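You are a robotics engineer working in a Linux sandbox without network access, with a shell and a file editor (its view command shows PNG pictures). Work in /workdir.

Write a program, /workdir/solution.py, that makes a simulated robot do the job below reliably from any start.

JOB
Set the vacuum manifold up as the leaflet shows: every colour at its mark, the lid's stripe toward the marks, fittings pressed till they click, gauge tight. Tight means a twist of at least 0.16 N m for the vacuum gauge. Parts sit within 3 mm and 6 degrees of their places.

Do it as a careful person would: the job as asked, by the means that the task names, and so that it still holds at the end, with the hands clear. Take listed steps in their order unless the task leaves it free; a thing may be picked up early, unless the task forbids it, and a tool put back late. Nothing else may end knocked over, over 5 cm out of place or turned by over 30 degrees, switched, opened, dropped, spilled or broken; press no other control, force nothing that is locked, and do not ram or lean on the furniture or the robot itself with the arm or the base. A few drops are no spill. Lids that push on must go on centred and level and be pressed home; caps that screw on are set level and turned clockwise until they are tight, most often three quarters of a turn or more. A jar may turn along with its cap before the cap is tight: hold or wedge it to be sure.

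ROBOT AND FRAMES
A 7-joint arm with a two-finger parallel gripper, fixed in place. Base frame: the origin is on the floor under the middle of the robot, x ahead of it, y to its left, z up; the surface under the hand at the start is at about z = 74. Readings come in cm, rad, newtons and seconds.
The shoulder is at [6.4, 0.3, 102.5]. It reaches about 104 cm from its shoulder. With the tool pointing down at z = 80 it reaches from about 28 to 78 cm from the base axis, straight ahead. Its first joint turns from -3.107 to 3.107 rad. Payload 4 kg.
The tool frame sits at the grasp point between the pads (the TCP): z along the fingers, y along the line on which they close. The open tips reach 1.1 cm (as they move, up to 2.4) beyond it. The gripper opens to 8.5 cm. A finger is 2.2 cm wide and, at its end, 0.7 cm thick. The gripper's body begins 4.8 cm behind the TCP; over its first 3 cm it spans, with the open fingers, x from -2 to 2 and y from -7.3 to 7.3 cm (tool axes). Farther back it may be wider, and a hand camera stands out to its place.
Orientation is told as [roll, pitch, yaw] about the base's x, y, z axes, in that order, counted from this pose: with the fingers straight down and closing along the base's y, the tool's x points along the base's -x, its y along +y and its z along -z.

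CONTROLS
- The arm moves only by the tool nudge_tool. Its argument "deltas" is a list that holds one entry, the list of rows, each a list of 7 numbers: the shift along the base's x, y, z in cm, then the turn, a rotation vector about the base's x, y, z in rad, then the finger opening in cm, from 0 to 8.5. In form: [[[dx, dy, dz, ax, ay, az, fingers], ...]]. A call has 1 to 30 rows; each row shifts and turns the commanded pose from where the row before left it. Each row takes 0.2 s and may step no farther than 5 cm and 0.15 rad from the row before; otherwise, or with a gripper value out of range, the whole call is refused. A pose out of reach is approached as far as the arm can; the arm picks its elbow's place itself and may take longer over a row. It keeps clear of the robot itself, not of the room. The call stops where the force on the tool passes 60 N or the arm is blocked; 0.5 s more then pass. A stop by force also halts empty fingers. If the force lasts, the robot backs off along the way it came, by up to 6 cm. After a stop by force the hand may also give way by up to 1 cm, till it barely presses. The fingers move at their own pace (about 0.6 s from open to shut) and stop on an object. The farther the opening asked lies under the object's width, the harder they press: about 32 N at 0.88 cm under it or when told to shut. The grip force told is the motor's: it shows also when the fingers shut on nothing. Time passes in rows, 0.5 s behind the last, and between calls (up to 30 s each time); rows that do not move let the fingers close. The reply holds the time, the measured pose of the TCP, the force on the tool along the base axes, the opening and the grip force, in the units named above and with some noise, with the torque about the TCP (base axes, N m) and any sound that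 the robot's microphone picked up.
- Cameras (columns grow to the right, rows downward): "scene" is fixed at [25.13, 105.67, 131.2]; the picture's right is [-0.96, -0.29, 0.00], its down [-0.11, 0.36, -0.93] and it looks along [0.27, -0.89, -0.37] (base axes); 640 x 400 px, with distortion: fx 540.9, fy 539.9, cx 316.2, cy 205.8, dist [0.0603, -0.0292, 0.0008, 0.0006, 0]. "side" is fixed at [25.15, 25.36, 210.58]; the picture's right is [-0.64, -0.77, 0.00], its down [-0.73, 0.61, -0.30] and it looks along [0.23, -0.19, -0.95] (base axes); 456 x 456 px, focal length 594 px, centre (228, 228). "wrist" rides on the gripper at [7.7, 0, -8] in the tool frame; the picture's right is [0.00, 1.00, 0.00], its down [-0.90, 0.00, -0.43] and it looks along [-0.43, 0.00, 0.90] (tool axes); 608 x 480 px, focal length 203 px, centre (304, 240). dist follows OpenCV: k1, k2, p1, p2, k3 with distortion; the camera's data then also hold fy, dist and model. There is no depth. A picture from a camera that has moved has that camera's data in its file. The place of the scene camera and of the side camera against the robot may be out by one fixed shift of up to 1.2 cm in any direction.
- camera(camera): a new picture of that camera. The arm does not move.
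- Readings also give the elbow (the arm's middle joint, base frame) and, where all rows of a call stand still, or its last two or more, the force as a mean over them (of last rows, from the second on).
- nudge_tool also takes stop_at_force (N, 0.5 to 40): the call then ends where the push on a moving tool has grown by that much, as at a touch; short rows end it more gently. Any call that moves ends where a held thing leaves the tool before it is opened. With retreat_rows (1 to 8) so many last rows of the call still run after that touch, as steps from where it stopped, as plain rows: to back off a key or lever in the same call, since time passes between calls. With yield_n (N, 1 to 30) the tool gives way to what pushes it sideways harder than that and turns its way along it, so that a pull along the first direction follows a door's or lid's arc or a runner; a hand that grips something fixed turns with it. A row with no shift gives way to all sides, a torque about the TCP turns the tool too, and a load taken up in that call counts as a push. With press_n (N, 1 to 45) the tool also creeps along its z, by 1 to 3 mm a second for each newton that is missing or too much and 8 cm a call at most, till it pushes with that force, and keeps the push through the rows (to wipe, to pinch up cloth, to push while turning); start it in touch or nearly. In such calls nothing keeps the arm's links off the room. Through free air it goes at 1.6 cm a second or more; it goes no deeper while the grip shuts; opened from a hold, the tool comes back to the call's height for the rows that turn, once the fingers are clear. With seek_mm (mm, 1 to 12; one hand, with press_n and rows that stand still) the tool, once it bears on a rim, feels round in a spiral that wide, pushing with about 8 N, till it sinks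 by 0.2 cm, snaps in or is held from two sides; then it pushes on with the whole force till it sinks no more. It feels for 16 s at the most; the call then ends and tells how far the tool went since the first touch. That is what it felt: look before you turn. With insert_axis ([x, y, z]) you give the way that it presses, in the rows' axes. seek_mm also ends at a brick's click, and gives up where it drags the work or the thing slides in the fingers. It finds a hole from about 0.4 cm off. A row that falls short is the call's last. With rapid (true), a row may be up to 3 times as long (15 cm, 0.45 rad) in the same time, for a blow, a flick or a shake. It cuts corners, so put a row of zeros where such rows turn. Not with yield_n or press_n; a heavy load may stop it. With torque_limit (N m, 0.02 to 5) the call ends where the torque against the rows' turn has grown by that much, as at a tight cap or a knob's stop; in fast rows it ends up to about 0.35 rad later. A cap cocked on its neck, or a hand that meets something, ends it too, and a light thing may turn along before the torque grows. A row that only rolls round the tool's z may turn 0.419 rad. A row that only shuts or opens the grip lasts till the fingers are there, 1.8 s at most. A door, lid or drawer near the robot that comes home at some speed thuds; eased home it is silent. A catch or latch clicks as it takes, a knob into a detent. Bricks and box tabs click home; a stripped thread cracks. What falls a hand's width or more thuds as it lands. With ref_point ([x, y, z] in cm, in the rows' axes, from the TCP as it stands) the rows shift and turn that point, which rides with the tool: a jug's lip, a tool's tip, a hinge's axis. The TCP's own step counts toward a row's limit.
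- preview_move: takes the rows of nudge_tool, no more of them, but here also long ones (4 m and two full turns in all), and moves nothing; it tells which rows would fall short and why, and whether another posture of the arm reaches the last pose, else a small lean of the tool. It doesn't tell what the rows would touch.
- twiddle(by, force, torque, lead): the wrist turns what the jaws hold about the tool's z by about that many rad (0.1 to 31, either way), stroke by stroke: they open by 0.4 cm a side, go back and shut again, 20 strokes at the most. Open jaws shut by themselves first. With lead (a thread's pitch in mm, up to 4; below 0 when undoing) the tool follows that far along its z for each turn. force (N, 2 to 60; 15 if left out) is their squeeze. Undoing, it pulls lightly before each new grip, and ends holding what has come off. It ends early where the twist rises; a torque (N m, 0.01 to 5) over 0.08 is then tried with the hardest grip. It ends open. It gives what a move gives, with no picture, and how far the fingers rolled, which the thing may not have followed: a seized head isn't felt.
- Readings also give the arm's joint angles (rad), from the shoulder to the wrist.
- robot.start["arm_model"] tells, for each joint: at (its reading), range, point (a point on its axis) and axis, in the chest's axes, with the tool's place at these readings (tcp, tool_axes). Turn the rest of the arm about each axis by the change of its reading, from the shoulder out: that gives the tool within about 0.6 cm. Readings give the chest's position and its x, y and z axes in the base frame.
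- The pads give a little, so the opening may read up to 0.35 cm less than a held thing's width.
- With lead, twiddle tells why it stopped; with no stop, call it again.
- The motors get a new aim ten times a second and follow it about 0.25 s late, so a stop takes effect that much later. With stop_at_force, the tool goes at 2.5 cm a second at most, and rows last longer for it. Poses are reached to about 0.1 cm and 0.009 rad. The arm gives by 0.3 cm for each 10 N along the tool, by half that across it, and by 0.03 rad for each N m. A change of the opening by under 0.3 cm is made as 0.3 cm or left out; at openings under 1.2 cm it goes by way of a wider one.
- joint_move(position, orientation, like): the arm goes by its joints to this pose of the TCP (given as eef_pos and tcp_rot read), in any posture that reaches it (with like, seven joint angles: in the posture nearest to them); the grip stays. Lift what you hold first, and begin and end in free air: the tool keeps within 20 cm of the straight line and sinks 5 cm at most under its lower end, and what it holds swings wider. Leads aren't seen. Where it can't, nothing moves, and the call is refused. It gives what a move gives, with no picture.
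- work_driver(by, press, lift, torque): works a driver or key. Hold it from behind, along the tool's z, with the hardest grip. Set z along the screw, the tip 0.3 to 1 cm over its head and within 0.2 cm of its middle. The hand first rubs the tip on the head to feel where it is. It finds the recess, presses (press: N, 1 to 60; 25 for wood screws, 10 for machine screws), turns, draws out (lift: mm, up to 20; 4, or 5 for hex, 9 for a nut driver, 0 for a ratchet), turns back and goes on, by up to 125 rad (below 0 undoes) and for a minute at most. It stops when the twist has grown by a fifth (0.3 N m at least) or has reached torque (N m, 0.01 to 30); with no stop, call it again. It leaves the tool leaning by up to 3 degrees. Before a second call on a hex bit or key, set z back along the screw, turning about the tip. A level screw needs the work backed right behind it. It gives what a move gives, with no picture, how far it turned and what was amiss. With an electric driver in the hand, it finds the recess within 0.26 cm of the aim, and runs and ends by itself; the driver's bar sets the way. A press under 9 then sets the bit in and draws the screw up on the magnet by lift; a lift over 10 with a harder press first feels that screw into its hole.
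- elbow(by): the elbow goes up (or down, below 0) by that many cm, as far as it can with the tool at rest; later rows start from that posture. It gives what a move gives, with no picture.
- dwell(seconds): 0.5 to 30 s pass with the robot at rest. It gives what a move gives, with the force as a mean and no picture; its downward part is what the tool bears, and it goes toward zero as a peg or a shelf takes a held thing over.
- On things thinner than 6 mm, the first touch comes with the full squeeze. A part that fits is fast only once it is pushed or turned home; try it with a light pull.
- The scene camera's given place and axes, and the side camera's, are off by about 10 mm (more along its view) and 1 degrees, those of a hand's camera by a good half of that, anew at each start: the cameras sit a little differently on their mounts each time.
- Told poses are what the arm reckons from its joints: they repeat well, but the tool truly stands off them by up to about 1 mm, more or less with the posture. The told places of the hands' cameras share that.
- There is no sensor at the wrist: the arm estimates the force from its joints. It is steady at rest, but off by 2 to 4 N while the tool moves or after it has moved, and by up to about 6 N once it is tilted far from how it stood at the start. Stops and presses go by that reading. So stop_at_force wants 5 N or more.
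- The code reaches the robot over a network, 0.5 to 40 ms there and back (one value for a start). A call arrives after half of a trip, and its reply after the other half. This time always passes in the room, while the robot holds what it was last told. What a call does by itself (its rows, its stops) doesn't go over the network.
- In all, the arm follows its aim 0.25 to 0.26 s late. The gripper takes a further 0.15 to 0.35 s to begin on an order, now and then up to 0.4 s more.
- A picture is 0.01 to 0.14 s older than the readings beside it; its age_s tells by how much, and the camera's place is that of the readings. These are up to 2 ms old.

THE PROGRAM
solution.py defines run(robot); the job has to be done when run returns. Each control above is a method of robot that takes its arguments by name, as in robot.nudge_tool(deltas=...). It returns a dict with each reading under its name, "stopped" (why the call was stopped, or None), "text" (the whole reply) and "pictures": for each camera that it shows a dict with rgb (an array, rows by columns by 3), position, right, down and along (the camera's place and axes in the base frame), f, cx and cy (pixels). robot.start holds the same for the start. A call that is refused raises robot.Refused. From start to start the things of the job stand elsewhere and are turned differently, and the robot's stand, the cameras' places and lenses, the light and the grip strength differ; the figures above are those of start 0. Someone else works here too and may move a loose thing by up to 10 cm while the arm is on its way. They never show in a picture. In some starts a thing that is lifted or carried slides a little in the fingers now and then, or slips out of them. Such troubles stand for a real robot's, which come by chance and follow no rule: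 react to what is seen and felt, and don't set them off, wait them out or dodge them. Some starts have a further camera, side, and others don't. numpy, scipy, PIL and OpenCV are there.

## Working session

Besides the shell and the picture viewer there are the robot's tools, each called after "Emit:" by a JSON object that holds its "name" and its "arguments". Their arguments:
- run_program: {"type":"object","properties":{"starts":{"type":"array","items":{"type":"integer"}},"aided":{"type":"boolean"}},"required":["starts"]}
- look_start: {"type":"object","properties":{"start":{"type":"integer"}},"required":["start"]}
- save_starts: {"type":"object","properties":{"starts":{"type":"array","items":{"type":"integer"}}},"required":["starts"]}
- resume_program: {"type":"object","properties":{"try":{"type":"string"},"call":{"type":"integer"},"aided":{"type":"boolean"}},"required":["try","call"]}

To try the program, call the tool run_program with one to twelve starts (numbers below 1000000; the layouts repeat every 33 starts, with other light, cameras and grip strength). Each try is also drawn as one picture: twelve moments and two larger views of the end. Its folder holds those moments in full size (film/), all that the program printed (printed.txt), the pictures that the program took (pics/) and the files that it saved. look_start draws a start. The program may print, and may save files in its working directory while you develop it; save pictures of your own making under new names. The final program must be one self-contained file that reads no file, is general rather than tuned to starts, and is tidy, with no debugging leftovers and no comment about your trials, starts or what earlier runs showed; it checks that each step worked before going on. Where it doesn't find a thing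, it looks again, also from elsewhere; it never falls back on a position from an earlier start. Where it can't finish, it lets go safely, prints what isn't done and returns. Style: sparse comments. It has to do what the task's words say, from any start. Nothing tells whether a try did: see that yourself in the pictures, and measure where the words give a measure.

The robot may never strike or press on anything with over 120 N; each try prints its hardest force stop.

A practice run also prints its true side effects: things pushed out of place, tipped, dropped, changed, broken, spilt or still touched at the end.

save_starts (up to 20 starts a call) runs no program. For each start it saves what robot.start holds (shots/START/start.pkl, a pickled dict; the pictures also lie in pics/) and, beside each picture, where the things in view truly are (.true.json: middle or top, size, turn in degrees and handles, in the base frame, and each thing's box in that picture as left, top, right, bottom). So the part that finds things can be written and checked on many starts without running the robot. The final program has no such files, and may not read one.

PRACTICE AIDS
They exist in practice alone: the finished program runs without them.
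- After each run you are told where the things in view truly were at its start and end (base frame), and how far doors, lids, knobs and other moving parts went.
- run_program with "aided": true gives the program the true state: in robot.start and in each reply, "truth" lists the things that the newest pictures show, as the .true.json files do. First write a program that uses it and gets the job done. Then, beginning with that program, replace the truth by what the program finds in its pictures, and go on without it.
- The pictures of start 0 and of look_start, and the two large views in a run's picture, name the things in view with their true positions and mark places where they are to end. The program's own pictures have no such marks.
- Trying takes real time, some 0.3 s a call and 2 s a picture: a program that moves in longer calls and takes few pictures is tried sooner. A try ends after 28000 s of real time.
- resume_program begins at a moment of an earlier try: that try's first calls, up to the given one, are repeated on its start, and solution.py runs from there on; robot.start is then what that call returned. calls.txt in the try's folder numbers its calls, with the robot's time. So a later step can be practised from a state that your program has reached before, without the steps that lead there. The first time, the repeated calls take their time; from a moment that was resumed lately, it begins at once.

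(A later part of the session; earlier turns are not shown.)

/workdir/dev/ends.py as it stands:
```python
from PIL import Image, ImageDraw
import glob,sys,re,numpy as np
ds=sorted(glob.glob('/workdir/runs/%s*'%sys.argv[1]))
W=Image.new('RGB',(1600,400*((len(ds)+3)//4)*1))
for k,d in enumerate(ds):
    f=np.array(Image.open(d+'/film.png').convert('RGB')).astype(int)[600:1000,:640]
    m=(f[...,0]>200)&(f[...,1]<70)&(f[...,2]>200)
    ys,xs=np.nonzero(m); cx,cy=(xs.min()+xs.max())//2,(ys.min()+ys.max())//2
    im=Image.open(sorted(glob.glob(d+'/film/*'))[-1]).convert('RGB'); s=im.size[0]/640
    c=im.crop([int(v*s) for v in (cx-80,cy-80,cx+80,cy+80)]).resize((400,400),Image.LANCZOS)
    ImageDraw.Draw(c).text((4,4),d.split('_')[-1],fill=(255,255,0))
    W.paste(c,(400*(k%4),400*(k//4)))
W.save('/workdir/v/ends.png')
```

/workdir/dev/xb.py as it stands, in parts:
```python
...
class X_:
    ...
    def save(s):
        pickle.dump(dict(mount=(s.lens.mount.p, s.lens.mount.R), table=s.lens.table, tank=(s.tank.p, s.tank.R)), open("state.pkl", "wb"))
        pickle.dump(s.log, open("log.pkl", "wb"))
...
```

Emit:
{"name": "run_program", "arguments": {"starts": [7001,7004,7008,7009,7021,7024,7027]}}

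```text
start 7001: the program ran to its end; ended at 1789 s after 1090 calls; force stops 0; side effects: none; picture: runs/055_start7001/film.png
truly, at the start (base frame, cm): manifold tank middle [63.4, -5.0, 79.1], turned -68.0 degrees; collection rack middle [77.3, -37.5, 78.7], turned -35.0 degrees; manifold lid middle [59.5, -38.0, 76.4], turned -91.0 degrees; red collection tube middle [66.7, 29.7, 79.2], turned -90.0 degrees; yellow collection tube middle [66.7, 17.1, 79.2], turned -90.0 degrees; green collection tube middle [66.7, 25.5, 79.2], turned -90.0 degrees; blue collection tube middle [66.7, 33.9, 79.2], turned -90.0 degrees; purple collection tube middle [66.7, 21.3, 79.2], turned -90.0 degrees; red stopcock middle [67.7, 38.9, 74.5], turned 86.0 degrees; red filter column middle [58.7, 25.5, 78.9], turned -90.0 degrees; yellow stopcock middle [47.5, 36.2, 75.6], turned -9.0 degrees; yellow filter column middle [43.6, 35.9, 74.8], turned 171.0 degrees; green stopcock middle [54.9, 27.6, 75.6], turned -63.0 degrees; green filter column middle [44.2, 18.2, 75.3], turned 131.0 degrees; blanking plug middle [45.5, -21.1, 74.6], turned -73.0 degrees; blue stopcock middle [62.1, 38.3, 74.8], turned 52.0 degrees
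truly, at the end (base frame, cm): manifold tank middle [63.4, -5.0, 79.1], turned -69.0 degrees; collection rack middle [62.4, -2.0, 79.3], turned 111.0 degrees; manifold lid middle [62.5, -2.0, 84.9], turned -68.0 degrees; red collection tube middle [59.5, 5.7, 79.5], turned 156.0 degrees; yellow collection tube middle [60.6, 2.7, 79.5], turned -24.0 degrees; green collection tube middle [61.9, -0.4, 79.5], turned 21.0 degrees; blue collection tube middle [64.3, -6.6, 79.5], turned 111.0 degrees; purple collection tube middle [65.4, -9.6, 79.5], turned 141.0 degrees; red stopcock middle [59.2, 5.6, 87.1], turned -68.0 degrees; red filter column middle [59.4, 5.7, 91.4], turned -39.0 degrees; yellow stopcock middle [60.4, 2.5, 87.1], turned -69.0 degrees; yellow filter column middle [60.7, 2.6, 91.4], turned 151.0 degrees; green stopcock middle [61.6, -0.5, 87.1], turned -68.0 degrees; green filter column middle [61.9, -0.4, 91.4], turned 156.0 degrees; blanking plug middle [63.1, -3.5, 86.7], turned -167.0 degrees; blue stopcock middle [64.0, -6.7, 87.1], turned -69.0 degrees
The manifold is set up.

start 7004: the program ran to its end; ended at 1988 s after 1224 calls; force stops 0; side effects: none; picture: runs/055_start7004/film.png
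truly, at the start (base frame, cm): manifold tank middle [61.0, -10.9, 79.1], turned -83.0 degrees; collection rack middle [65.6, -41.1, 79.0], turned -95.0 degrees; manifold lid middle [52.7, -43.1, 76.4], turned -87.0 degrees; red collection tube middle [61.7, 24.7, 79.2], turned -90.0 degrees; yellow collection tube middle [61.7, 12.1, 79.2], turned -90.0 degrees; green collection tube middle [61.7, 20.5, 79.2], turned -90.0 degrees; blue collection tube middle [61.7, 28.9, 79.2], turned -91.0 degrees; purple collection tube middle [61.7, 16.3, 79.2], turned -90.0 degrees; red stopcock middle [42.8, 22.0, 75.6], turned 2.0 degrees; red filter column middle [37.7, 31.5, 74.8], turned 176.0 degrees; yellow stopcock middle [37.1, 13.2, 74.5], turned 25.0 degrees; yellow filter column middle [43.4, 34.4, 75.2], turned 134.0 degrees; green stopcock middle [43.4, 27.0, 75.7], turned -28.0 degrees; green filter column middle [57.8, 32.1, 75.8], turned 143.0 degrees; blanking plug middle [45.0, -32.0, 75.7], turned -145.0 degrees; blue stopcock middle [38.0, 27.1, 74.6], turned -10.0 degrees
truly, at the end (base frame, cm): manifold tank middle [61.0, -10.9, 79.1], turned -83.0 degrees; collection rack middle [61.1, -7.6, 79.3], turned -83.0 degrees; manifold lid middle [61.0, -7.8, 84.9], turned -83.0 degrees; red collection tube middle [60.1, 0.6, 79.5], turned -128.0 degrees; yellow collection tube middle [60.5, -2.7, 79.5], turned 127.0 degrees; green collection tube middle [60.8, -5.9, 79.5], turned -173.0 degrees; blue collection tube middle [61.7, -12.4, 79.5], turned 96.0 degrees; purple collection tube middle [62.2, -15.8, 79.5], turned -38.0 degrees; red stopcock middle [59.7, 0.4, 87.1], turned -83.0 degrees; red filter column middle [60.0, 0.4, 91.4], turned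 -85.0 degrees; yellow stopcock middle [60.1, -2.9, 87.1], turned -83.0 degrees; yellow filter column middle [60.4, -2.8, 91.4], turned 20.0 degrees; green stopcock middle [60.5, -6.2, 87.1], turned -83.0 degrees; green filter column middle [60.8, -6.1, 91.4], turned 113.0 degrees; blanking plug middle [61.2, -9.4, 86.7], turned -130.0 degrees; blue stopcock middle [61.3, -12.7, 87.1], turned -83.0 degrees
The manifold is set up.

start 7008: the program ran to its end; ended at 1959 s after 1184 calls; force stops 0; side effects: none; picture: runs/055_start7008/film.png
truly, at the start (base frame, cm): manifold tank middle [59.8, -10.0, 79.1], turned -100.0 degrees; collection rack middle [69.6, -46.2, 78.9], turned -29.0 degrees; manifold lid middle [54.0, -42.9, 76.4], turned -92.0 degrees; red collection tube middle [61.8, 24.8, 79.2], turned -96.0 degrees; yellow collection tube middle [60.5, 12.3, 79.2], turned -96.0 degrees; green collection tube middle [61.4, 20.7, 79.2], turned -96.0 degrees; blue collection tube middle [62.2, 29.0, 79.2], turned -96.0 degrees; purple collection tube middle [60.9, 16.5, 79.2], turned -96.0 degrees; red stopcock middle [62.8, 34.1, 74.5], turned 69.0 degrees; red filter column middle [57.0, 32.8, 75.8], turned 137.0 degrees; yellow stopcock middle [48.8, 21.5, 75.6], turned -72.0 degrees; yellow filter column middle [57.7, 25.0, 75.9], turned 153.0 degrees; green stopcock middle [56.1, 14.3, 75.6], turned 142.0 degrees; green filter column middle [37.7, 22.0, 74.8], turned -169.0 degrees; blanking plug middle [48.2, -18.8, 74.6], turned -92.0 degrees; blue stopcock middle [40.8, 25.7, 75.6], turned 116.0 degrees
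truly, at the end (base frame, cm): manifold tank middle [59.8, -10.0, 79.1], turned -100.0 degrees; collection rack middle [60.8, -7.0, 79.3], turned 80.0 degrees; manifold lid middle [60.7, -7.0, 84.9], turned -100.0 degrees; red collection tube middle [62.2, 1.1, 79.5], turned 80.0 degrees; yellow collection tube middle [61.7, -2.0, 79.5], turned 110.0 degrees; green collection tube middle [61.1, -5.3, 79.5], turned 170.0 degrees; blue collection tube middle [59.9, -11.8, 79.5], turned 65.0 degrees; purple collection tube middle [59.4, -15.2, 79.5], turned 125.0 degrees; red stopcock middle [61.8, 1.2, 87.1], turned -100.0 degrees; red filter column middle [62.1, 1.2, 91.4], turned -119.0 degrees; yellow stopcock middle [61.2, -2.0, 87.1], turned -99.0 degrees; yellow filter column middle [61.5, -2.1, 91.4], turned -75.0 degrees; green stopcock middle [60.7, -5.3, 87.1], turned -100.0 degrees; green filter column middle [60.9, -5.3, 91.4], turned 12.0 degrees; blanking plug middle [60.4, -8.6, 86.7], turned 158.0 degrees; blue stopcock middle [59.5, -11.8, 87.1], turned -101.0 degrees
The manifold is set up.

start 7009: the program ran to its end; ended at 1265 s after 758 calls; force stops 0; side effects: none; picture: runs/055_start7009/film.png
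truly, at the start (base frame, cm): manifold tank middle [63.5, -8.7, 79.1], turned -67.0 degrees; collection rack middle [70.4, -46.4, 79.0], turned -91.0 degrees; manifold lid middle [61.4, -46.2, 76.4], turned -91.0 degrees; red collection tube middle [66.7, 24.7, 79.2], turned -90.0 degrees; yellow collection tube middle [66.7, 12.1, 79.2], turned -90.0 degrees; green collection tube middle [66.7, 20.5, 79.2], turned -90.0 degrees; blue collection tube middle [66.7, 28.9, 79.2], turned -90.0 degrees; purple collection tube middle [66.7, 16.3, 79.2], turned -90.0 degrees; red stopcock middle [55.0, 30.5, 75.6], turned 175.0 degrees; red filter column middle [53.8, 27.3, 75.9], turned 5.0 degrees; yellow stopcock middle [62.6, 30.6, 75.6], turned -106.0 degrees; yellow filter column middle [44.3, 22.8, 75.3], turned 109.0 degrees; green stopcock middle [54.4, 19.1, 75.6], turned -63.0 degrees; green filter column middle [47.8, 28.9, 75.9], turned 158.0 degrees; blanking plug middle [42.6, -30.0, 74.6], turned -118.0 degrees; blue stopcock middle [64.0, 14.5, 75.6], turned -52.0 degrees
truly, at the end (base frame, cm): manifold tank middle [63.5, -8.7, 79.1], turned -67.0 degrees; collection rack middle [62.6, -5.6, 79.3], turned -67.0 degrees; manifold lid middle [62.5, -5.7, 84.9], turned -67.0 degrees; red collection tube middle [59.4, 1.9, 79.5], turned -22.0 degrees; yellow collection tube middle [60.7, -1.0, 79.5], turned -43.0 degrees; green collection tube middle [61.9, -4.1, 79.5], turned -157.0 degrees; blue collection tube middle [64.6, -10.2, 79.5], turned 113.0 degrees; purple collection tube middle [65.9, -13.3, 79.5], turned 158.0 degrees; red stopcock middle [59.0, 1.7, 87.1], turned -67.0 degrees; red filter column middle [57.6, 42.9, 74.8], turned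 98.0 degrees; yellow stopcock middle [60.3, -1.3, 87.1], turned -66.0 degrees; yellow filter column middle [44.2, 22.8, 75.3], turned 108.0 degrees; green stopcock middle [54.2, 40.4, 74.5], turned -162.0 degrees; green filter column middle [47.8, 28.9, 75.9], turned 158.0 degrees; blanking plug middle [63.2, -7.3, 86.7], turned 137.0 degrees; blue stopcock middle [64.2, -10.4, 87.1], turned -67.0 degrees
Not done: green stopcock, red column, yellow column, green column, blue column, purple column

start 7021: the program ran to its end; ended at 2000 s after 1224 calls; force stops 0; side effects: none; picture: runs/055_start7021/film.png
truly, at the start (base frame, cm): manifold tank middle [66.9, 1.5, 79.1], turned 93.0 degrees; collection rack middle [76.3, -32.5, 78.8], turned -146.0 degrees; manifold lid middle [59.2, -28.4, 76.4], turned -89.0 degrees; red collection tube middle [66.7, 34.7, 79.2], turned -90.0 degrees; yellow collection tube middle [66.7, 22.1, 79.2], turned -90.0 degrees; green collection tube middle [66.7, 30.5, 79.2], turned -90.0 degrees; blue collection tube middle [66.7, 38.9, 79.2], turned -90.0 degrees; purple collection tube middle [66.7, 26.3, 79.2], turned -90.0 degrees; red stopcock middle [67.2, 44.2, 74.5], turned 117.0 degrees; red filter column middle [55.3, 36.6, 75.9], turned 150.0 degrees; yellow stopcock middle [46.5, 27.4, 75.6], turned 56.0 degrees; yellow filter column middle [60.7, 41.9, 75.9], turned 135.0 degrees; green stopcock middle [53.0, 31.9, 75.7], turned 147.0 degrees; green filter column middle [61.6, 25.9, 75.9], turned 167.0 degrees; blanking plug middle [48.7, -13.2, 74.6], turned 160.0 degrees; blue stopcock middle [54.7, 23.6, 75.6], turned -12.0 degrees
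truly, at the end (base frame, cm): manifold tank middle [66.9, 1.5, 79.1], turned 93.0 degrees; collection rack middle [66.8, -1.7, 79.3], turned -87.0 degrees; manifold lid middle [66.7, -1.7, 84.9], turned 93.0 degrees; red collection tube middle [67.2, -9.9, 79.5], turned -133.0 degrees; yellow collection tube middle [67.0, -6.7, 79.5], turned -42.0 degrees; green collection tube middle [66.9, -3.3, 79.5], turned -177.0 degrees; blue collection tube middle [66.7, 3.2, 79.5], turned -57.0 degrees; purple collection tube middle [66.4, 6.5, 79.5], turned 138.0 degrees; red stopcock middle [67.4, -9.9, 87.1], turned 93.0 degrees; red filter column middle [67.1, -9.9, 91.4], turned 12.0 degrees; yellow stopcock middle [67.2, -6.6, 87.1], turned 93.0 degrees; yellow filter column middle [66.9, -6.6, 91.4], turned 113.0 degrees; green stopcock middle [67.0, -3.3, 87.1], turned 93.0 degrees; green filter column middle [66.8, -3.3, 91.4], turned 139.0 degrees; blanking plug middle [66.6, 0.0, 86.7], turned -143.0 degrees; blue stopcock middle [66.7, 3.3, 87.1], turned 93.0 degrees
The manifold is set up.

start 7024: the program ran to its end; ended at 1867 s after 1141 calls; force stops 0; side effects: none; picture: runs/055_start7024/film.png
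truly, at the start (base frame, cm): manifold tank middle [54.9, 5.9, 79.1], turned 72.0 degrees; collection rack middle [55.6, -29.3, 79.0], turned 90.0 degrees; manifold lid middle [47.4, -26.3, 76.4], turned -92.0 degrees; red collection tube middle [56.7, 39.7, 79.2], turned -90.0 degrees; yellow collection tube middle [56.7, 27.1, 79.2], turned -90.0 degrees; green collection tube middle [56.7, 35.5, 79.2], turned -90.0 degrees; blue collection tube middle [56.7, 43.9, 79.2], turned -90.0 degrees; purple collection tube middle [56.7, 31.3, 79.2], turned -90.0 degrees; red stopcock middle [53.5, 42.6, 75.6], turned -47.0 degrees; red filter column middle [45.3, 43.4, 75.9], turned 175.0 degrees; yellow stopcock middle [52.5, 46.3, 75.6], turned -34.0 degrees; yellow filter column middle [45.5, 26.6, 75.8], turned -23.0 degrees; green stopcock middle [37.5, 44.3, 75.6], turned -123.0 degrees; green filter column middle [37.0, 33.0, 75.8], turned -141.0 degrees; blanking plug middle [38.0, -14.4, 75.7], turned 1.0 degrees; blue stopcock middle [52.4, 30.7, 75.6], turned 168.0 degrees
truly, at the end (base frame, cm): manifold tank middle [54.9, 5.9, 79.1], turned 72.0 degrees; collection rack middle [53.7, 3.0, 79.3], turned -108.0 degrees; manifold lid middle [53.6, 2.9, 84.9], turned 71.0 degrees; red collection tube middle [51.1, -4.9, 79.5], turned 27.0 degrees; yellow collection tube middle [52.2, -1.8, 79.5], turned 42.0 degrees; green collection tube middle [53.1, 1.4, 79.5], turned 162.0 degrees; blue collection tube middle [55.2, 7.6, 79.5], turned 86.0 degrees; purple collection tube middle [56.4, 10.9, 79.5], turned -153.0 degrees; red stopcock middle [51.2, -5.0, 87.1], turned 72.0 degrees; red filter column middle [50.9, -4.9, 91.4], turned 72.0 degrees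; yellow stopcock middle [52.3, -1.8, 87.1], turned 71.0 degrees; yellow filter column middle [52.0, -1.8, 91.4], turned 43.0 degrees; green stopcock middle [53.3, 1.3, 87.1], turned 72.0 degrees; green filter column middle [53.0, 1.4, 91.4], turned 145.0 degrees; blanking plug middle [54.1, 4.5, 86.7], turned 155.0 degrees; blue stopcock middle [55.4, 7.5, 87.1], turned 71.0 degrees
The manifold is set up.

start 7027: the program ran to its end; ended at 2223 s after 1287 calls; force stops 0; side effects: none; picture: runs/055_start7027/film.png
truly, at the start (base frame, cm): manifold tank middle [61.2, -11.1, 79.1], turned -92.0 degrees; collection rack middle [70.6, -44.5, 78.8], turned 129.0 degrees; manifold lid middle [54.7, -43.9, 76.4], turned -80.0 degrees; red collection tube middle [61.7, 24.7, 79.2], turned -90.0 degrees; yellow collection tube middle [61.7, 12.1, 79.2], turned -90.0 degrees; green collection tube middle [61.7, 20.5, 79.2], turned -90.0 degrees; blue collection tube middle [61.7, 28.9, 79.2], turned -90.0 degrees; purple collection tube middle [61.7, 16.3, 79.2], turned -90.0 degrees; red stopcock middle [51.1, 16.8, 75.6], turned -4.0 degrees; red filter column middle [50.4, 11.7, 75.9], turned 24.0 degrees; yellow stopcock middle [42.7, 19.9, 75.6], turned 39.0 degrees; yellow filter column middle [57.6, 19.5, 75.9], turned -176.0 degrees; green stopcock middle [38.4, 32.0, 74.5], turned -156.0 degrees; green filter column middle [42.7, 14.2, 75.9], turned 173.0 degrees; blanking plug middle [40.3, -22.5, 74.6], turned 52.0 degrees; blue stopcock middle [49.0, 25.2, 75.6], turned -129.0 degrees
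truly, at the end (base frame, cm): manifold tank middle [61.2, -11.1, 79.1], turned -92.0 degrees; collection rack middle [61.6, -7.9, 79.3], turned -92.0 degrees; manifold lid middle [61.5, -8.0, 84.9], turned -92.0 degrees; red collection tube middle [61.9, 0.2, 79.5], turned -136.0 degrees; yellow collection tube middle [61.8, -3.1, 79.5], turned 118.0 degrees; green collection tube middle [61.7, -6.2, 79.5], turned 179.0 degrees; blue collection tube middle [61.5, -12.9, 79.5], turned 88.0 degrees; purple collection tube middle [61.3, -16.2, 79.5], turned 44.0 degrees; red stopcock middle [61.5, 0.3, 87.1], turned -92.0 degrees; red filter column middle [61.8, 0.3, 91.4], turned 89.0 degrees; yellow stopcock middle [61.4, -3.0, 87.1], turned -92.0 degrees; yellow filter column middle [61.7, -3.0, 91.4], turned 43.0 degrees; green stopcock middle [61.3, -6.3, 87.1], turned -93.0 degrees; green filter column middle [61.6, -6.3, 91.4], turned 62.0 degrees; blanking plug middle [61.5, -9.6, 86.7], turned -168.0 degrees; blue stopcock middle [61.1, -12.9, 87.1], turned -92.0 degrees
The manifold is set up.
```

```bash
cd /workdir; cmp solution.py /tmp/final_054.py && echo same; timeout 30 python3 dev/ends.py 055; python3 - <<'E'
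from PIL import Image, ImageDraw
import glob,os
fs=sorted(glob.glob('runs/055_start7009/pics/*_wrist.png'),key=lambda f:int(os.path.basename(f).split('_')[0]))[-20:]
w,h=380,300
W=Image.new('RGB',(w*5,h*4))
for k,f in enumerate(fs):
    im=Image.open(f).convert('RGB').resize((w,h),Image.LANCZOS)
    ImageDraw.Draw(im).text((4,4),os.path.basename(f)[:4],fill=(255,0,0)); W.paste(im,(w*(k%5),h*(k//5)))
W.save('v/a.png')
E
tail -12 runs/055_start7009/calls.txt
```

```text
same
747 1249.2 s nudge_tool
748 1249.2 s camera
749 1250.0 s nudge_tool
750 1250.9 s nudge_tool
751 1252.2 s nudge_tool
752 1253.1 s nudge_tool
753 1254.0 s nudge_tool
754 1255.1 s nudge_tool
755 1256.0 s nudge_tool
756 1259.0 s nudge_tool
757 1263.6 s joint_move
758 1265.2 s nudge_tool
```

View /workdir/v/ends.png

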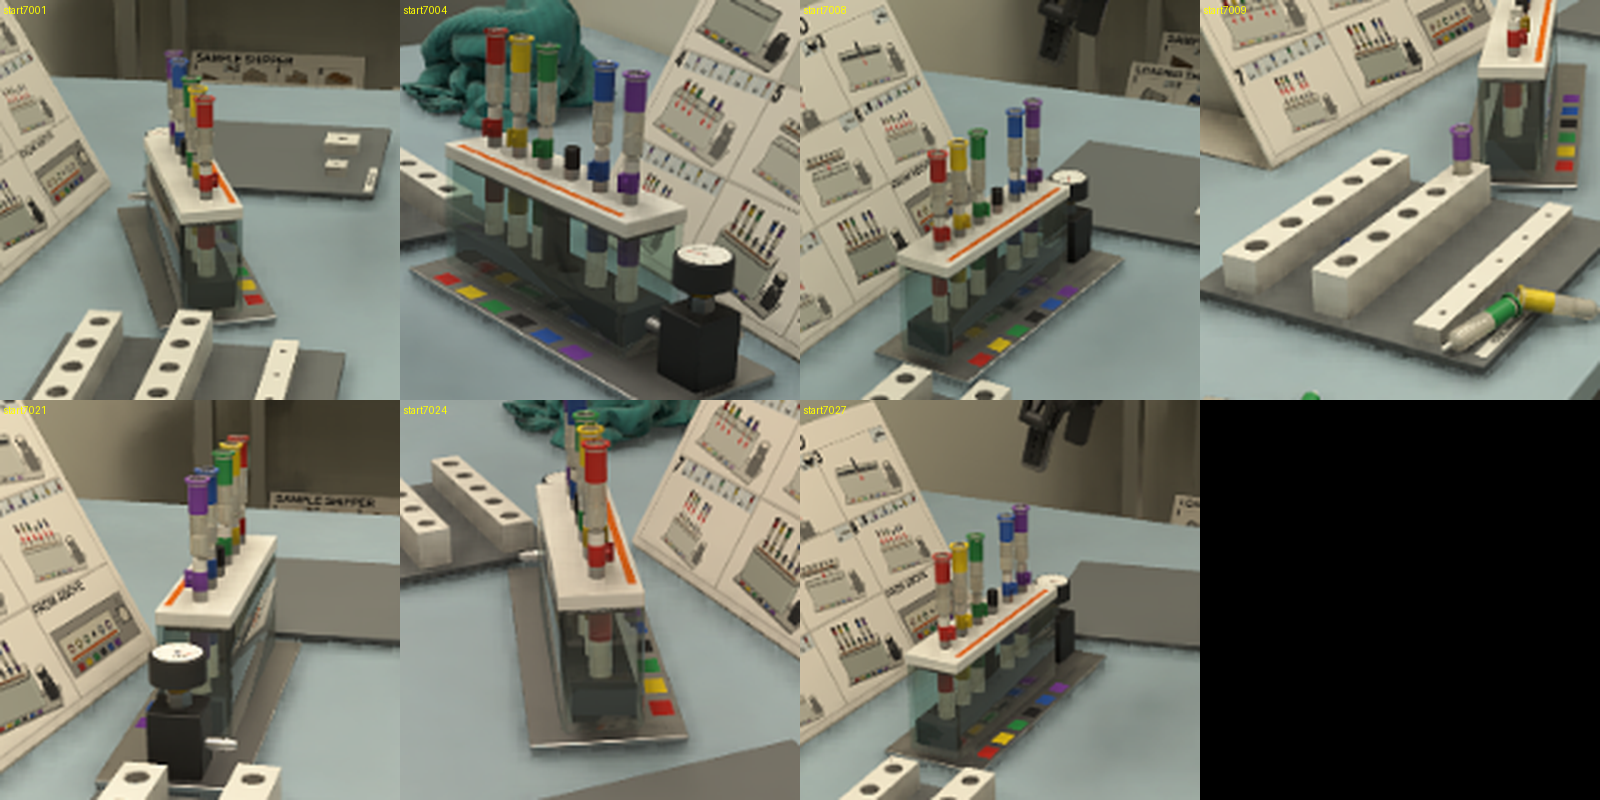

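View /workdir/v/a.png

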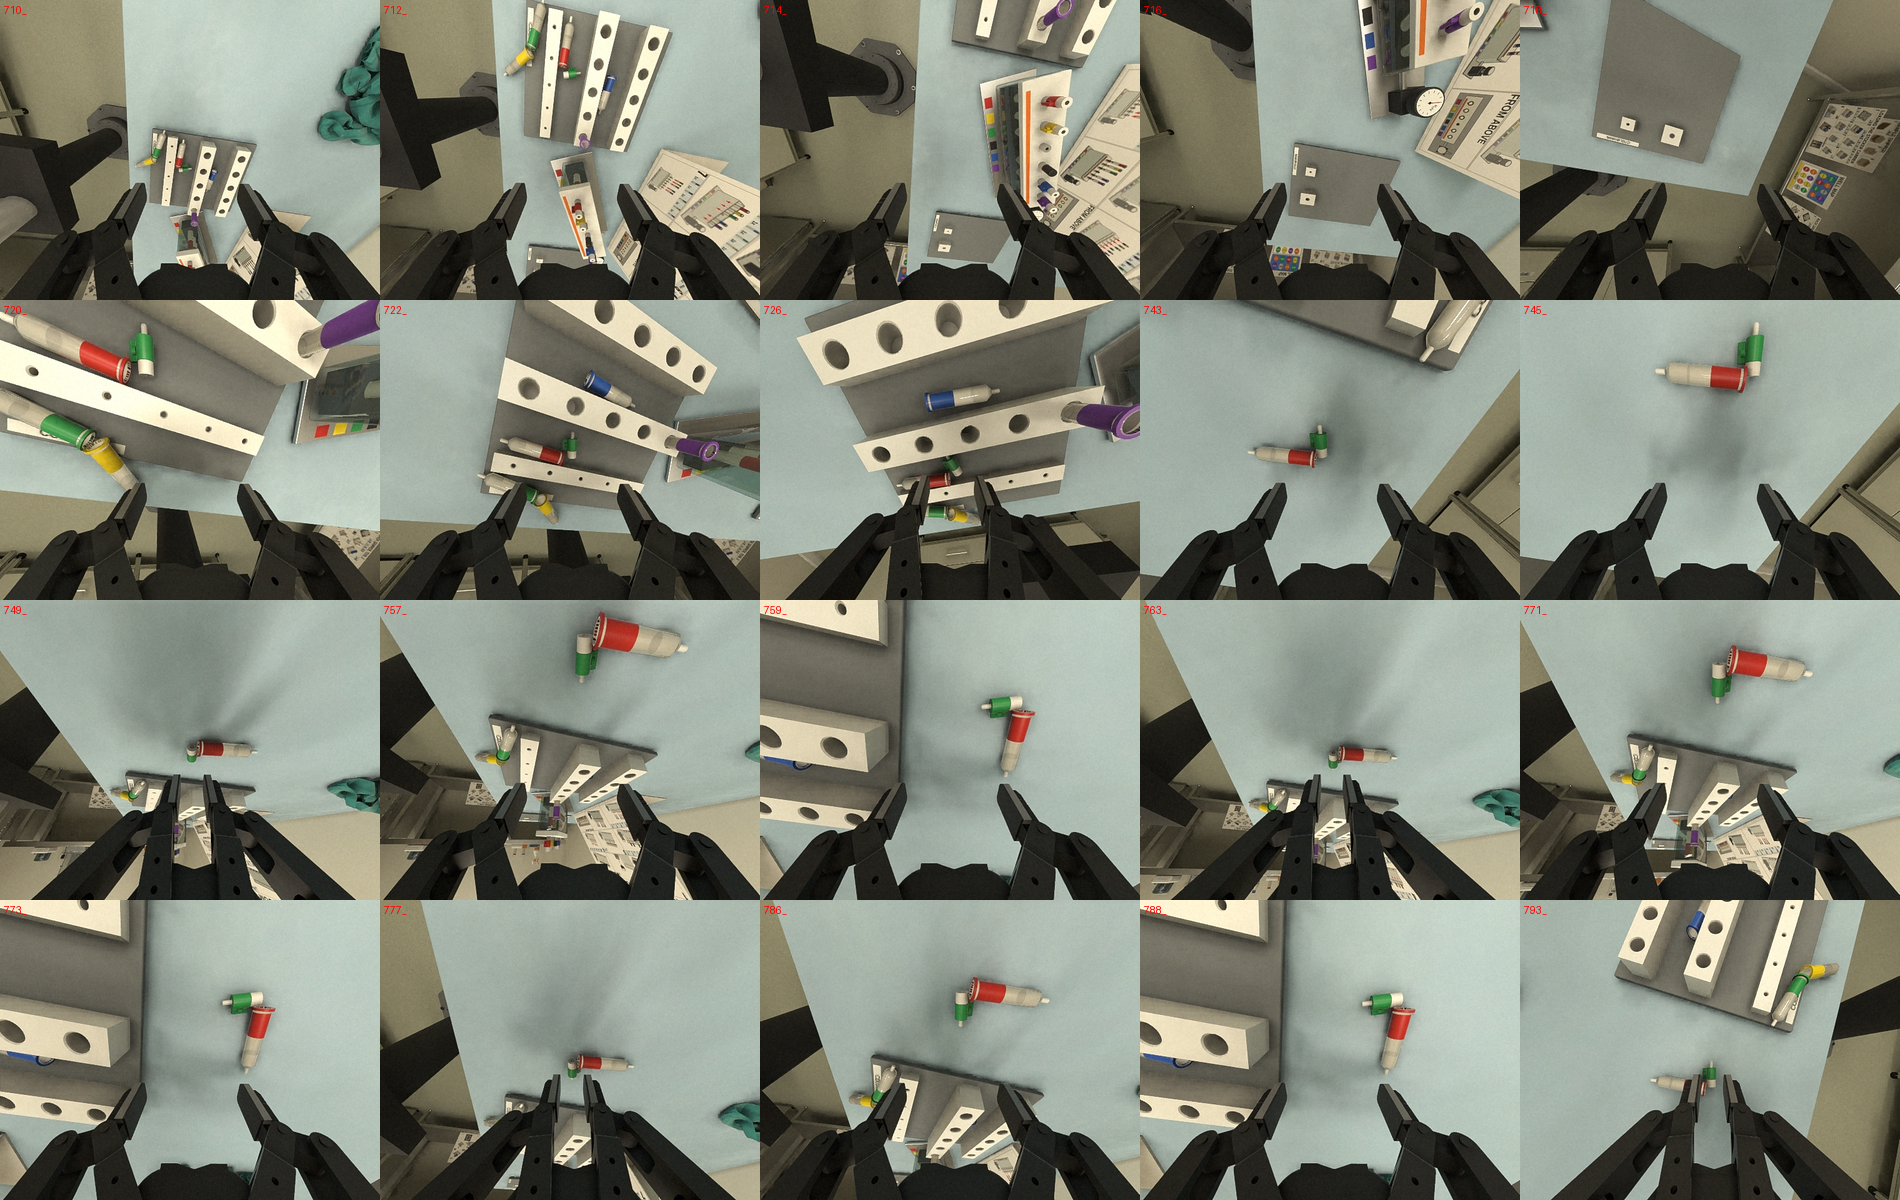

